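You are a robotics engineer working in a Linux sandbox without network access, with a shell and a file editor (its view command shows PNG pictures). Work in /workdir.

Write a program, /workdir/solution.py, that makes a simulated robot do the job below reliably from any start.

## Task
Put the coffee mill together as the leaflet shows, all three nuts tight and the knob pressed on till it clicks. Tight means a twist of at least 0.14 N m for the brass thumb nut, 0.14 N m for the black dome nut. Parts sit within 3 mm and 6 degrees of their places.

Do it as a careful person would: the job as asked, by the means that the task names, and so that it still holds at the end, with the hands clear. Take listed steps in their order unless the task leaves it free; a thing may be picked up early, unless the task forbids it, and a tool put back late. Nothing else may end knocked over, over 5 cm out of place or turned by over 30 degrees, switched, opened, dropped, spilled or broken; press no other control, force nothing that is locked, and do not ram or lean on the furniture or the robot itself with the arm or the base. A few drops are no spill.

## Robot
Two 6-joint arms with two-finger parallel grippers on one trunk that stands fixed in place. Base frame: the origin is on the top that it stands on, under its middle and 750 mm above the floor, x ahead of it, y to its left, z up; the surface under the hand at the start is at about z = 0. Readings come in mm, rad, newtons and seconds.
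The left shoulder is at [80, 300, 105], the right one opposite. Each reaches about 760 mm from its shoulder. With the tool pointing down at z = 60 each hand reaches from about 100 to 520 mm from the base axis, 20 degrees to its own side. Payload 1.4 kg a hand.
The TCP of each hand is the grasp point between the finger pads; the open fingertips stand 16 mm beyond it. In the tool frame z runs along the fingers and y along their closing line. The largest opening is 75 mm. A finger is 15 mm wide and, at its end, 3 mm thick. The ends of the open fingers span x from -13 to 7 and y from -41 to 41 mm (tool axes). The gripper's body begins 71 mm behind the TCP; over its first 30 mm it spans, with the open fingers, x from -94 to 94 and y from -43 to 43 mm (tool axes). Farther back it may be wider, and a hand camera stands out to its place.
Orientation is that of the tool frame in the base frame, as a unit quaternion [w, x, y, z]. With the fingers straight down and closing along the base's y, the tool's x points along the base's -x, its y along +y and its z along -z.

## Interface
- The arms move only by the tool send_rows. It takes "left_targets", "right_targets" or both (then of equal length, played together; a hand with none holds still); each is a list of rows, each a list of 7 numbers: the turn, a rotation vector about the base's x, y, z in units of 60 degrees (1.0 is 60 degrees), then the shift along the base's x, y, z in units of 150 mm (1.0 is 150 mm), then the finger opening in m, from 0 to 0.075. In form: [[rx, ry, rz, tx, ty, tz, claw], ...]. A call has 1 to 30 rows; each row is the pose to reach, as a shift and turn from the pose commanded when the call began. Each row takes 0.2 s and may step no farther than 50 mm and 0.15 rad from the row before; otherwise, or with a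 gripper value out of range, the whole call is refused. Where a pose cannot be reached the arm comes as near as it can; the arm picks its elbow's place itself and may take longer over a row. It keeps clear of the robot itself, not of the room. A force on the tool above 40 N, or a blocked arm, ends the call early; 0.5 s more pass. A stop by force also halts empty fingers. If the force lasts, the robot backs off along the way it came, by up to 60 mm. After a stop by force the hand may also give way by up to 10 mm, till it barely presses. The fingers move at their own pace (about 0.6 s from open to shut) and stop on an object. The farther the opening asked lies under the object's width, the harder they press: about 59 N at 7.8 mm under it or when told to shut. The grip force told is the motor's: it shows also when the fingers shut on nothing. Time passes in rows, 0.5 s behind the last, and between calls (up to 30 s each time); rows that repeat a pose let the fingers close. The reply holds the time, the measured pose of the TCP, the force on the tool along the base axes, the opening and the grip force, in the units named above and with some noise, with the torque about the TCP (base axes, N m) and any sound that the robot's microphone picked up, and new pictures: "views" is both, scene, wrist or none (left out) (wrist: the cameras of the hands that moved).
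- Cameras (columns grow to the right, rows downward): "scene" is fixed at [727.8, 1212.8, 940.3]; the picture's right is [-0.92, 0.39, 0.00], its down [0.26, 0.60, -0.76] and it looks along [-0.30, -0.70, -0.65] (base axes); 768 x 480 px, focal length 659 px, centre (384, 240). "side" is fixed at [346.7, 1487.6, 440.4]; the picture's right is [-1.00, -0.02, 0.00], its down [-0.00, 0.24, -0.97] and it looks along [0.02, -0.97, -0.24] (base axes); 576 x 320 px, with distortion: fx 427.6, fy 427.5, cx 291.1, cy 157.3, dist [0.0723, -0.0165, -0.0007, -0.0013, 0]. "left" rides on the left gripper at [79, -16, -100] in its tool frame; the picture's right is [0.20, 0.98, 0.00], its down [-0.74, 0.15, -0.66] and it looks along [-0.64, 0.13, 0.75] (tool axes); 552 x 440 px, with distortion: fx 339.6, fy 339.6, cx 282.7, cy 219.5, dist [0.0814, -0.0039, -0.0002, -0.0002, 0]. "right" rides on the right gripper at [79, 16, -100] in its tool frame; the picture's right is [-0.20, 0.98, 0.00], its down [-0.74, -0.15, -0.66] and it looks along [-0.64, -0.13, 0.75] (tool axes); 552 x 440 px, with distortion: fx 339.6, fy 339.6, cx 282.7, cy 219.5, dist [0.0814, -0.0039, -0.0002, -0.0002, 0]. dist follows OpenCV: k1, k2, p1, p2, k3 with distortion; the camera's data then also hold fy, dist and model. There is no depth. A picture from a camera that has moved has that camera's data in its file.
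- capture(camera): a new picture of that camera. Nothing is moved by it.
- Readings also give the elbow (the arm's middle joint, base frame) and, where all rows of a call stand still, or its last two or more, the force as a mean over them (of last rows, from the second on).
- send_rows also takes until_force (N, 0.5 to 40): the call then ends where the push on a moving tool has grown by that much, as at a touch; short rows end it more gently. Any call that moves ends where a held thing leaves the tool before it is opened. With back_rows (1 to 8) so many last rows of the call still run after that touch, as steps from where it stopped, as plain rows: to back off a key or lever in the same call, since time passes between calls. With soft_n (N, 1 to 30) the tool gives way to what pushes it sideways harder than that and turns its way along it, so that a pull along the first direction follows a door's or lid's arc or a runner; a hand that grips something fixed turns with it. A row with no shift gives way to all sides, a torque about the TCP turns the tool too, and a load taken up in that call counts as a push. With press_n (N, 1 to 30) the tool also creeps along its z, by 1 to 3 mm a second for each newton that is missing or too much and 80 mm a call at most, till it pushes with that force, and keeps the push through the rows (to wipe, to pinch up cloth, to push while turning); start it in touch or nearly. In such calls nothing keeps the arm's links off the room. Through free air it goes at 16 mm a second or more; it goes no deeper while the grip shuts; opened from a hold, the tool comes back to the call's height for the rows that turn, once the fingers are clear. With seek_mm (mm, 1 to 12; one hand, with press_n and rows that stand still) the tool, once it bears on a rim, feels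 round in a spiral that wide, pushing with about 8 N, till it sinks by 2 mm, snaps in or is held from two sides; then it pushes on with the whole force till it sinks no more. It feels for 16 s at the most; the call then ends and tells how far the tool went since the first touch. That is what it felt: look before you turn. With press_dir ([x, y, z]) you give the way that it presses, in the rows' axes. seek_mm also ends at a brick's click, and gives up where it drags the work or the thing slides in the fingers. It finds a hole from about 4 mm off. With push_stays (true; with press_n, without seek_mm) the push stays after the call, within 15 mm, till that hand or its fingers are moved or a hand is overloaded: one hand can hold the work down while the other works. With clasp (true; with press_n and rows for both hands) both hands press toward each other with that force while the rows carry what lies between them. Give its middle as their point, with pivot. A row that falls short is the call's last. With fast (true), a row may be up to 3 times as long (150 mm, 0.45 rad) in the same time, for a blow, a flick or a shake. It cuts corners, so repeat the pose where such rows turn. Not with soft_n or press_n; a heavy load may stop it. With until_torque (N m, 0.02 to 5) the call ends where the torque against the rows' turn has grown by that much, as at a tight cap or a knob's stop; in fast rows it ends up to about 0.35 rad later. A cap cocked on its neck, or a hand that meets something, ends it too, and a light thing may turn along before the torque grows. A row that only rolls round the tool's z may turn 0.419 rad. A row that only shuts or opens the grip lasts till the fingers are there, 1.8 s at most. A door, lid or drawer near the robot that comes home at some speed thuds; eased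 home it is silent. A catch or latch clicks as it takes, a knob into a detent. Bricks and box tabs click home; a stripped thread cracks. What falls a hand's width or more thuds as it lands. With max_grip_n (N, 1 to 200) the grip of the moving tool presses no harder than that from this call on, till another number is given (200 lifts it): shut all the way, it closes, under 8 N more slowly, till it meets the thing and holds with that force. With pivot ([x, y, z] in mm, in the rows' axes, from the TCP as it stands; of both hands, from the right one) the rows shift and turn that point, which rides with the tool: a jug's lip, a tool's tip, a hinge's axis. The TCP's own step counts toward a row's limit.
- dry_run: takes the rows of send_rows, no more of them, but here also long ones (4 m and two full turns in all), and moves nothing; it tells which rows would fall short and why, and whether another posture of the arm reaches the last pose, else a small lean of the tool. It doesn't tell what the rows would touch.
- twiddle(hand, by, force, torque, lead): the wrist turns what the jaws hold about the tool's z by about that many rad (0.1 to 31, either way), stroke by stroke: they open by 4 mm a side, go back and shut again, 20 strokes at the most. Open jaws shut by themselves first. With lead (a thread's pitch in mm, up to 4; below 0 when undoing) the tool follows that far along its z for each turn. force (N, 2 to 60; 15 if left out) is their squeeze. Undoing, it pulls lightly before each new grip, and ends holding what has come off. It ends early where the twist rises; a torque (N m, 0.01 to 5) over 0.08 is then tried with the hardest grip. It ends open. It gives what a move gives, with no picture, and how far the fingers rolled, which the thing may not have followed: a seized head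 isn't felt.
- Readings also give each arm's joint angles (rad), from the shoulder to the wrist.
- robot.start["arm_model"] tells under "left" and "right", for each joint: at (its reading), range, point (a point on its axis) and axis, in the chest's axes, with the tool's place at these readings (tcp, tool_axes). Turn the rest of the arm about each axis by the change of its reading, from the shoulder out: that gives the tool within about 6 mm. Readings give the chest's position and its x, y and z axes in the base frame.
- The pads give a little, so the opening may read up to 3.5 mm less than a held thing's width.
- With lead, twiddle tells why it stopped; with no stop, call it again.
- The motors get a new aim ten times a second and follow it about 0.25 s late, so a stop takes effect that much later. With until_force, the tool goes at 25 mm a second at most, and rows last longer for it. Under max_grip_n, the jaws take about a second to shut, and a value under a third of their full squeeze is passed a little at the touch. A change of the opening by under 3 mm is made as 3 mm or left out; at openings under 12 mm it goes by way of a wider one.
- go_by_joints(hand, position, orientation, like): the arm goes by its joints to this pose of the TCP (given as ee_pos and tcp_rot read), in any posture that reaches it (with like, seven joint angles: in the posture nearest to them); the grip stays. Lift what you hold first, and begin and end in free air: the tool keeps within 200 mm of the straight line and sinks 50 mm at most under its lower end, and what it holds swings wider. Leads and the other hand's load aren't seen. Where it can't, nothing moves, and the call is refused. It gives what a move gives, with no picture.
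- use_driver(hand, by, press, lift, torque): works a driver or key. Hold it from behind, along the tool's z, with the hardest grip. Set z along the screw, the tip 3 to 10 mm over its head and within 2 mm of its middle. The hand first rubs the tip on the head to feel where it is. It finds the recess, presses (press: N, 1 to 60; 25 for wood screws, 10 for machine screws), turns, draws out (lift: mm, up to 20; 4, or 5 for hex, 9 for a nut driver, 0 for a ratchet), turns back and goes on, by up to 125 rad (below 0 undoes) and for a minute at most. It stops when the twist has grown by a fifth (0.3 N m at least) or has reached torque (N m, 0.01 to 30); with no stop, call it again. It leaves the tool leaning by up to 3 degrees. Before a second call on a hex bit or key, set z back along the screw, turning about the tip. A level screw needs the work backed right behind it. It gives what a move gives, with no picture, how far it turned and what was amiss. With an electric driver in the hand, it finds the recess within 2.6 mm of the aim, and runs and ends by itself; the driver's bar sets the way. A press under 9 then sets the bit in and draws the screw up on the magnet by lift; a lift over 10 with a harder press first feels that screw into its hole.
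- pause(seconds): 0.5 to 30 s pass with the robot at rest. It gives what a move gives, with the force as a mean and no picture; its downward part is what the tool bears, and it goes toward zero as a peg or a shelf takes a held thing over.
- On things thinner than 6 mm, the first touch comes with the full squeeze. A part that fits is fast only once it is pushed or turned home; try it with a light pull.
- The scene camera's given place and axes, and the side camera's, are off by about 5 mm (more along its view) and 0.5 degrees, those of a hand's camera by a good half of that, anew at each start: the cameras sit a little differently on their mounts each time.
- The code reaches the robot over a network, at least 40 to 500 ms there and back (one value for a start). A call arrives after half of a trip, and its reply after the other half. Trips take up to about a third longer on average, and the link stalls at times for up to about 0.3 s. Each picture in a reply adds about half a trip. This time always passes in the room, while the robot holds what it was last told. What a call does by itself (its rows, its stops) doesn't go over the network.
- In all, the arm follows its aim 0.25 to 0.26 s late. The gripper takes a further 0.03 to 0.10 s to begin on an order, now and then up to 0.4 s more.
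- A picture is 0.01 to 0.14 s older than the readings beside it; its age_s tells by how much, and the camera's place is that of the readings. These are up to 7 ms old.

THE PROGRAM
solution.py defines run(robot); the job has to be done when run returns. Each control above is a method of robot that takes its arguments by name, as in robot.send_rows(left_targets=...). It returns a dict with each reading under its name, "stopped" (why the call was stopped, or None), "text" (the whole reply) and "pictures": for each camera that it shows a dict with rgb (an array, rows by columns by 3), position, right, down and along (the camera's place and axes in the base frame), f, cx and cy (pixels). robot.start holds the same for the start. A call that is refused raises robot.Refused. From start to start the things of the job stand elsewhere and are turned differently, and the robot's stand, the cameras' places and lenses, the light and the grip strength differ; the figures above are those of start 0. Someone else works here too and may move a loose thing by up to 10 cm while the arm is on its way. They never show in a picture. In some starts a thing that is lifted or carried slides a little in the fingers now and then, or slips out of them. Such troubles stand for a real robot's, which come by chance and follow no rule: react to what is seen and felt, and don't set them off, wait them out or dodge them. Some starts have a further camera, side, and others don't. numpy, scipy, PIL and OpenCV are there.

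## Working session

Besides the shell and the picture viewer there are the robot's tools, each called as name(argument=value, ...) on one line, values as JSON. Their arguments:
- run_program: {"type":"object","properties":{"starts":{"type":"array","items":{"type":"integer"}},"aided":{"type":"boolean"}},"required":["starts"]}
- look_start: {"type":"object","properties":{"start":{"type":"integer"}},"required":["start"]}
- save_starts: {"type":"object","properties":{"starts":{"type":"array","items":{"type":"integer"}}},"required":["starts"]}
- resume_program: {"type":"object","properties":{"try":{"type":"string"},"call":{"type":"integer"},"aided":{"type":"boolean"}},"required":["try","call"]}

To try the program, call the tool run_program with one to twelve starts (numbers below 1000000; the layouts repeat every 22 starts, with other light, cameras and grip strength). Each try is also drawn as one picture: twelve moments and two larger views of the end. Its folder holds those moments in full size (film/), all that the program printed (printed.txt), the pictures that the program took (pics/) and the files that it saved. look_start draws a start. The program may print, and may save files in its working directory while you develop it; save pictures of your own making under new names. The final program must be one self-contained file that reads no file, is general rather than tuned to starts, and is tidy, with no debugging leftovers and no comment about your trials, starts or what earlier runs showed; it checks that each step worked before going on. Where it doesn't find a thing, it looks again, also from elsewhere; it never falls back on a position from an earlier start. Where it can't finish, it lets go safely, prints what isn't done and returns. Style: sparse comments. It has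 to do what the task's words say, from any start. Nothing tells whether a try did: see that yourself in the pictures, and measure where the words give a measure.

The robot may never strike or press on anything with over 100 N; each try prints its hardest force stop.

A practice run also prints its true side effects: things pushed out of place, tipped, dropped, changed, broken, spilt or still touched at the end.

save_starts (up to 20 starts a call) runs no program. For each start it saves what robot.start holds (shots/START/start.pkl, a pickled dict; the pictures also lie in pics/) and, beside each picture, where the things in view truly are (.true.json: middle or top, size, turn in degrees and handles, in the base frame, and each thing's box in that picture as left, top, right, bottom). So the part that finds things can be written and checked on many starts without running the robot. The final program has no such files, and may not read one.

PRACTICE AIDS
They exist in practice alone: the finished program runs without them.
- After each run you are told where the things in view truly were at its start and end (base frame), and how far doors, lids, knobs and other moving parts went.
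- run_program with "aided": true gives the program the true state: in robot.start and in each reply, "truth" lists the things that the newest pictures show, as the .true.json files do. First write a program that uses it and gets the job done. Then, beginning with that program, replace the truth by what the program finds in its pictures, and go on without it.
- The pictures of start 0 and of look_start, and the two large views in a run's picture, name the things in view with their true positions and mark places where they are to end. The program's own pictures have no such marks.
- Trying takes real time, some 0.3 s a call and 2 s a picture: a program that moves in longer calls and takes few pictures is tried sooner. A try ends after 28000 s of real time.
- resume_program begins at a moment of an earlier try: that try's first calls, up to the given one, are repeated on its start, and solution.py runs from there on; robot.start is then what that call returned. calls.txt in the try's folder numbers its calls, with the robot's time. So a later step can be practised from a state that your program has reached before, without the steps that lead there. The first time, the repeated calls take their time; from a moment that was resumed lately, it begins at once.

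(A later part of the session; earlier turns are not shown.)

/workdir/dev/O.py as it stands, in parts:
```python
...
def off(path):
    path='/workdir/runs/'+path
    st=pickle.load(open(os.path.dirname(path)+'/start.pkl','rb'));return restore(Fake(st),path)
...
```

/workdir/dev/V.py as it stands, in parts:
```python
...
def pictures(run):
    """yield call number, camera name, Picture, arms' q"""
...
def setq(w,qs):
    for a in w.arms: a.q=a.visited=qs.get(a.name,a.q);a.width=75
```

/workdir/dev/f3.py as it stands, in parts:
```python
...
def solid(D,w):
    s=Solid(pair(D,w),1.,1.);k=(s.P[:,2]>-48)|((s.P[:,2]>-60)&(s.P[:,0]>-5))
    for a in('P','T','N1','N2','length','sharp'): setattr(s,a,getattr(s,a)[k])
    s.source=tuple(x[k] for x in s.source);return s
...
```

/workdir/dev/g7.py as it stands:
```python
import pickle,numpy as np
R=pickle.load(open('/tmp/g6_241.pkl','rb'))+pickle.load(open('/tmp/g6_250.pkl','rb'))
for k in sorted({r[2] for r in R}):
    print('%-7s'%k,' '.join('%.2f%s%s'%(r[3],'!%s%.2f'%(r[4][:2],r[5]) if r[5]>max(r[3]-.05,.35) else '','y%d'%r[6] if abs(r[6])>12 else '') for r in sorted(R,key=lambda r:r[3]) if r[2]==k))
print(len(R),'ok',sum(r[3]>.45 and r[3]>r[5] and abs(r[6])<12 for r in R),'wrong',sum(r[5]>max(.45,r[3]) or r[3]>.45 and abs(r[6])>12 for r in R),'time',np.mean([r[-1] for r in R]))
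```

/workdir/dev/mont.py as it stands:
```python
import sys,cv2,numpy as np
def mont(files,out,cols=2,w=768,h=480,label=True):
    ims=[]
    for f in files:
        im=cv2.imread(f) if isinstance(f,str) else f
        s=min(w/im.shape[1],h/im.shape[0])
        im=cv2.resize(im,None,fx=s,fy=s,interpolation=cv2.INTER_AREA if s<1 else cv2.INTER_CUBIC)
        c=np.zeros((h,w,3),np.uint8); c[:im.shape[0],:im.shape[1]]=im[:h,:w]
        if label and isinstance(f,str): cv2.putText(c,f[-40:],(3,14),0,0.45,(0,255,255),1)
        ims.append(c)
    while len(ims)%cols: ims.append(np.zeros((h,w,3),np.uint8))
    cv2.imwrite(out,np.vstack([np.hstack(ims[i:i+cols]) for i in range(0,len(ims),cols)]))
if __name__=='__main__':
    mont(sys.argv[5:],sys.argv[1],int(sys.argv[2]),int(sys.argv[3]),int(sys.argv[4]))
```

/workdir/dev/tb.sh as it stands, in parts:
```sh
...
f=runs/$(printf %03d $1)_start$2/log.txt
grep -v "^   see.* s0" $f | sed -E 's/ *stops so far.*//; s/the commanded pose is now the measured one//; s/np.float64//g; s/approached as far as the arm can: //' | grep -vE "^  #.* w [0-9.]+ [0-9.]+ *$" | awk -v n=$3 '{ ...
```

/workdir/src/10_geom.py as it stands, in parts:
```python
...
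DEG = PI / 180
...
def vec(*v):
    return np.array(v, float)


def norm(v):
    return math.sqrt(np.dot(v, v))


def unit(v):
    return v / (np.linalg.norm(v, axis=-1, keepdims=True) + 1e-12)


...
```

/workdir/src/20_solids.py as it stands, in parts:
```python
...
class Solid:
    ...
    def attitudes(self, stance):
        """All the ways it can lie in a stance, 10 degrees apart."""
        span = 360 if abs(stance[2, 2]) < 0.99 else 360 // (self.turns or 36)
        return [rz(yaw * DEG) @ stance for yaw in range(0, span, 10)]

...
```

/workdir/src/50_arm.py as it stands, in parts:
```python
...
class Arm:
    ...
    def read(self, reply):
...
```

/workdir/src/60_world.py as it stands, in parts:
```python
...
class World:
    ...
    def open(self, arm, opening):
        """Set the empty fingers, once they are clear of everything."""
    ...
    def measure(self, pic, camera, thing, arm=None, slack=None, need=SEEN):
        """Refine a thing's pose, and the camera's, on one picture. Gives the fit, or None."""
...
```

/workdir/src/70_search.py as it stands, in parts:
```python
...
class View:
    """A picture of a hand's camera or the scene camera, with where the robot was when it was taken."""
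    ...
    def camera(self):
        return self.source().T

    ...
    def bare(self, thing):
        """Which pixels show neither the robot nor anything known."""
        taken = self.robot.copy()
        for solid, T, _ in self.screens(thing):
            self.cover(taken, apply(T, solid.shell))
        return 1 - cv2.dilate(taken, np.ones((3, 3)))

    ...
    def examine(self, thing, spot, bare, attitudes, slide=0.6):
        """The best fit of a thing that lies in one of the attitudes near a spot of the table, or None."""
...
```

```bash
cd /workdir && cat dev/V.py dev/g6.py dev/g6.sh; sed -n '1,3p;322,326p' runs/031_start270/calls.txt | cut -c1-400; grep -A3 "#324" runs/031_start270/log.txt | cut -c1-700; ls runs/031_start283/pics | sed -n 100,125p | tr '\n' ' '
```

```text
from O import *
import json,re,layouts
def pictures(run):
    """yield call number, camera name, Picture, arms' q"""
    d='/workdir/runs/'+run
    calls=[int(l.split()[0]) for l in open(d+'/calls.txt') if 'capture' in l]
    files=sorted(f for f in os.listdir(d+'/pics') if f.endswith('.png') and not f.startswith('000'))
    files.sort(key=lambda f:int(f.split('_')[0]))
    A=pickle.load(open(d+'/arm.pkl','rb'))
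    for n,f in zip(calls,files):
        j=json.load(open(d+'/pics/'+f[:-3]+'json'));j['rgb']=cv2.imread(d+'/pics/'+f)[:,:,::-1]
        qs={a[1]:a[5] for a in A if a[0]<=n}
        yield n,f.split('_')[1][:-4],Picture(j),qs
def complete(w,layout):
    for x in layouts.LAY[layout]:
        n=TRUE.get(x['name'])
        if n in w.things and not w[n].known: w[n].put(shifted(true_pose(x,w[n].solid),(6,0,0)),spread(5,3))
def setq(w,qs):
    for a in w.arms: a.q=a.visited=qs.get(a.name,a.q);a.width=75
from V import *
# benchmark of close-up recognition: for each thing well in view, best worth of right kind at right place, and of wrong kinds
R=[];rng=np.random.default_rng(0)
runs=sys.argv[1:]
for run in runs:
    w=off(run+'/ck_survey.pkl');lay=int(run[-3:])%22
    for t in w.things.values():
        x=[x for x in layouts.LAY[lay] if TRUE.get(x['name'])==t.kind]
    complete(w,lay);F=Finder(w)
    for a in w.arms: w.belief.loosen(a.wander,spread(1.5,.5))
    for n,c,pic,qs in pictures(run):
        if c=='scene' or n>62: continue
        setq(w,qs);arm=w.left if c=='left' else w.right;cam=arm.camera().T
        for t in list(w.things.values()):
            if t.name in('easel','spindle'): continue
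            C=apply(inv(cam),t.middle)
            if norm(C)>330+t.solid.radius or C[2]<50 or not pic.within(pic.project(C),40): continue
            o=Outline(pic,t.solid,inv(cam)@t.T,w.screens(cam,arm,t),100)
            if o.shown<.8*o.whole: continue
            mid,T=t.middle,t.T;t.known=False;sp=w['spindle'].known;w['spindle'].known=sp and t.name!='block'
            v=View(w,pic,arm);spot=mid+np.r_[rng.normal(size=2)*7,0];t0=time.time()
            res={}
            for k in {o.kind:o for o in w.things.values() if o.name not in('easel','spindle') and .45<o.solid.radius/t.solid.radius<2.2}.values():
                k=t if k.kind==t.kind else k
                f=[f for f in sorted(v.closely(k,spot,70),key=lambda f:-f.worth) if norm(apply(f.place,k.solid.middle)-mid)<(12 if k is t else t.solid.radius)]
                if f: res[k.kind]=f[0]
            f=res.pop(t.kind,None);bad=max(res,key=lambda k:res[k].worth,default=None)
            yaw=f and t.solid.turns and wrap(yaw_of(f.place)-yaw_of(T),2*PI/max(t.solid.turns,2*(t.name=='body')))/DEG
            R.append((run[-3:],n,t.kind,f.worth if f else -1,bad,res[bad].worth if bad else -1,yaw or 0,f.score if f else 0,norm(C),time.time()-t0))
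            t.known=True;w['spindle'].known=sp
pickle.dump(R,open('/tmp/g6_%s.pkl'%runs[0][-3:],'wb'))
cd /workdir/dev; export OMP_NUM_THREADS=1
python g6.py 029_start241 029_start245 & python g6.py 029_start250 029_start256; wait; python g7.py
1 2.1 s go_by_joints
2 4.5 s send_rows
3 5.6 s go_by_joints
322 772.8 s send_rows
323 779.8 s send_rows
324 781.6 s send_rows
325 782.4 s go_by_joints
326 785.3 s send_rows
  #324 send t782 n15 l [401.4, 15.3, 107.4] F [1.2, 0.7, -1.0] T [0.01, -0.05, 0.04] w 33.8 0.0  left hand out of reach, approached as far as the arm can: row 1 (row 1: the arm can't take that pose from this posture; short by 0.0 mm and 0.07 rad)
!! TROUBLE Refused('row 1 steps farther than a row can; nothing moved') call 325 work advance advance fit_nut tighten stroke send send call _answer
   see#330 hopper s0.62 p0.33 inn [ 0.8 -1.4 -0.6 -0.4  0.1 -0.6] 
   see#330 spindle s0.47 p0.67 inn [-0.3  0.8  0.4  0.2 -0.1 -4.6] 
168_left.png 174_left.json 174_left.png 176_left.json 176_left.png 179_left.json 179_left.png 181_left.json 181_left.png 186_left.json 186_left.png 189_left.json 189_left.png 191_left.json 191_left.png 196_left.json 196_left.png 198_left.json 198_left.png 205_left.json 205_left.png 210_left.json 210_left.png 212_left.json 212_left.png 214_left.json 
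```

```bash
cd /workdir/dev && cat > g13.py <<'E'
from V import *
run='031_start283';w=off(run+'/ck_hopper.pkl');t=w['nut 1'];t.known=False;t.hint=None
for n,c,pic,qs in pictures(run):
    if n in(245,250,252,254):
        setq(w,qs);arm=w.left;arm.width=37;w.measure(pic,arm.camera,w['nut 2'],arm);v=View(w,pic,arm);bare=v.bare(t)
        d=unit(vec(588,501,7)-v.camera[:3,3]);print(n,'off vertical %.0f'%(math.acos(-d[2])/DEG),norm(vec(588,501,7)-v.camera[:3,3]).__round__(),end=' ')
        for s in t.solid.stances:
            f=v.examine(t,vec(588,501),bare,t.solid.attitudes(s));print(f and round(f.worth,2),end=' ')
        print()
E
python g13.py; cd ..; python - <<'E'
import re,glob,collections
# how often both close looks of a grasp fail
for d in sorted(glob.glob('runs/031_*')):
    L=open(d+'/log.txt').read().split('\n');o=[]
    for i,l in enumerate(L):
        m=re.match(r"  take \((True|False), '([a-z 12]+)'.*'call', (\d+)",l)
        if m:
            n=m[2];S=[x for x in L[max(0,i-30):i] if re.match(r'   see#\d+ %s (s|F)'%n,x)]
            S=[x for x in S if int(m[3])-12<int(x.split()[0][4:])<int(m[3])]
            f=[re.search(r'(FAILED [\d.]+ p[\d.]+)',x) for x in S]
            if any(f): o.append(n+':'+','.join(x[1][7:] if x else 'ok' for x in f))
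    print(d[-3:],o)
E
```

```text
245 off vertical 3 210 0.86 0.45 0.22 0.84 
   see#215 nut 2 s0.66 p1.00 inn [ 0.8  0.5 -0.9 -0.2  0.1 -1.3] 
250 off vertical 49 165 0.24 0.34 0.24 0.35 
   see#215 nut 2 s0.68 p1.00 inn [-0.1  1.   0.2 -0.1  0.1 -0.7] 
252 off vertical 59 148 0.15 0.25 0.29 0.3 
   see#215 nut 2 s0.67 p1.00 inn [-0.1  0.1 -0.2 -0.3  0.2  0.3] 
254 off vertical 64 139 -0.03 0.16 0.12 0.24 
266 []
267 []
269 []
270 []
272 ['drawer:ok,ok,0.55 p0.79']
273 ['dome:ok,ok,0.55 p1.00']
276 []
278 ['nut 2:0.17 p1.00,0.18 p1.00,0.13 p1.00,0.13 p1.00']
281 []
283 ['hopper:0.13 p0.52,0.13 p0.52,0.13 p0.95,0.16 p0.95', 'nut 1:ok,0.42 p1.00,0.43 p1.00']
285 ['drawer:ok,0.17 p0.38,0.30 p0.38,0.16 p0.97,0.21 p0.97']
286 []
```

```bash
cd /workdir && ls runs/031_start266/pics | sort -n | grep png | awk -F_ '$1>205 && $1<235' | tr '\n' ' '; grep -v "^   see.* s0" runs/031_start266/log.txt | sed -E 's/ *stops so far.*//' | grep -A12 "#207" | cut -c1-170; f=$(ls runs/031_start266/pics/*left.png | sort -t/ -k4 -n | awk -F'[/_]' '$5>212' | head -6); python dev/mont.py view/a.png 3 552 440 $f
```

```text
207_left.png 209_left.png 220_left.png 221_left.png 226_left.png 228_left.png 231_left.png   #207 send t520 n16 l [559.8, 495.3, 160.1] F [0.1, -1.2, -0.2] T [0.01, 0.0, -0.02] w 0.0 46.4 stopped in row 5 (left hand): the held thing left the tool; the commanded
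   see#210 hopper FAILED 0.14 p0.66 [ 2.1  0.7  5.2  0.8 -4.1 -1.9]
   see#210 hopper FAILED 0.18 p0.66 [  7.1  -6.5  14.5  -2.9 -23.3 -14.5]
   see#217 hopper FAILED 0.14 p0.50 [ 1.2 -2.4 -0.9  0.9  0.1 -1.1]
   see#217 hopper FAILED 0.16 p0.50 [  2.2 -19.2   2.3  -0.2  -1.1  16.4]
   see#219 hopper FAILED 0.04 p0.97 [ 0.5  0.7  0.9  0.3 -0.  -0.1]
   see#219 hopper FAILED 0.04 p0.97 [ 0.7  0.4  0.7  0.3 -0.4 -1.1]
   see#221 hopper FAILED 0.04 p0.78 [ 1.3  2.4 -0.4  0.   0.1 -2.1]
   see#221 hopper FAILED 0.04 p0.78 [2.1 0.6 0.9 0.6 0.  1.1]
  lose ('LOST', 'hopper', array([360., 420.,  23.]))
   truth hopper [576.0, 459.0, 37.0] 163.0 79 [-54.0, 128.0] est-true [-216.5  -39.5  -14.1] yaw 120.0 tilt 0.0
  put ('hopper', array([-0.2,  0.6,  0. ,  0. ,  0. , -0. ]), None)
  recognise ('hopper', None, 223)
```

View /workdir/view/a.png

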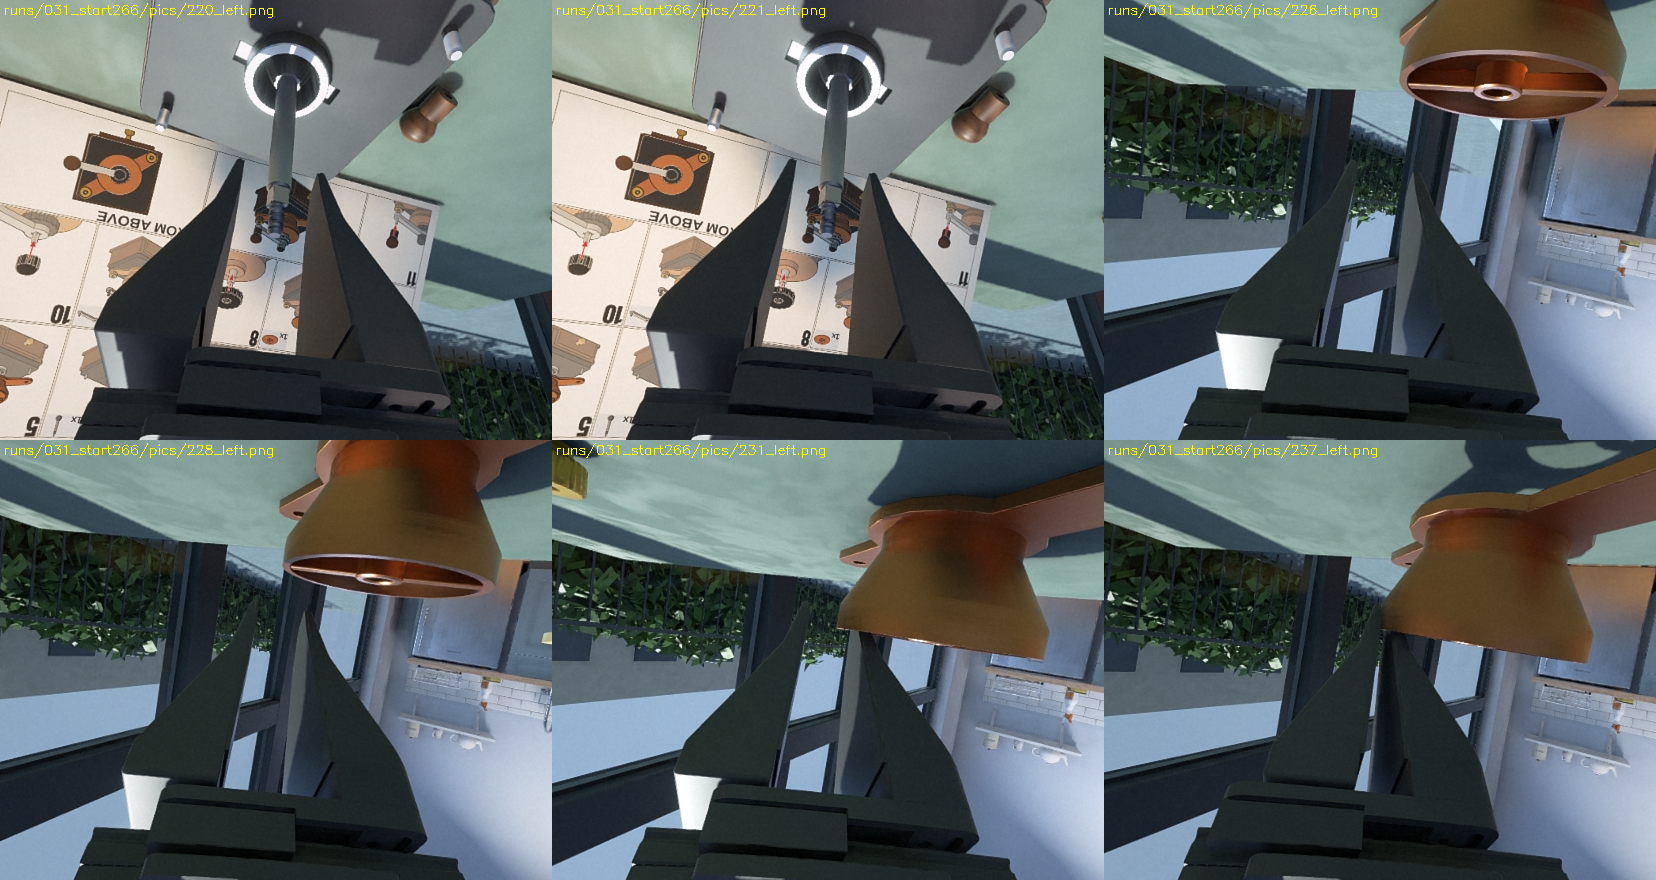

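```bash
cd /workdir/dev && cat > pv.py <<'E'
from V import *
from mont import mont
run=sys.argv[1];a,b=int(sys.argv[2]),int(sys.argv[3]);k=int(sys.argv[4]) if len(sys.argv)>4 else 6
ims=[]
for n,c,pic,qs in pictures(run):
    if a<=n<=b and len(ims)<k:
        im=np.ascontiguousarray((255*(pic.rgb[:,:,::-1]/255.)**.75).astype('uint8')[::(-1 if c!='scene' else 1),::(-1 if c!='scene' else 1)]);cv2.putText(im,str(n),(5,20),0,.7,(0,255,255),2);ims.append(im)
mont(ims,'/workdir/view/a.png',min(3,len(ims)),520,410)
E
python pv.py 031_start266 223 400
```

```text
(no output)
```

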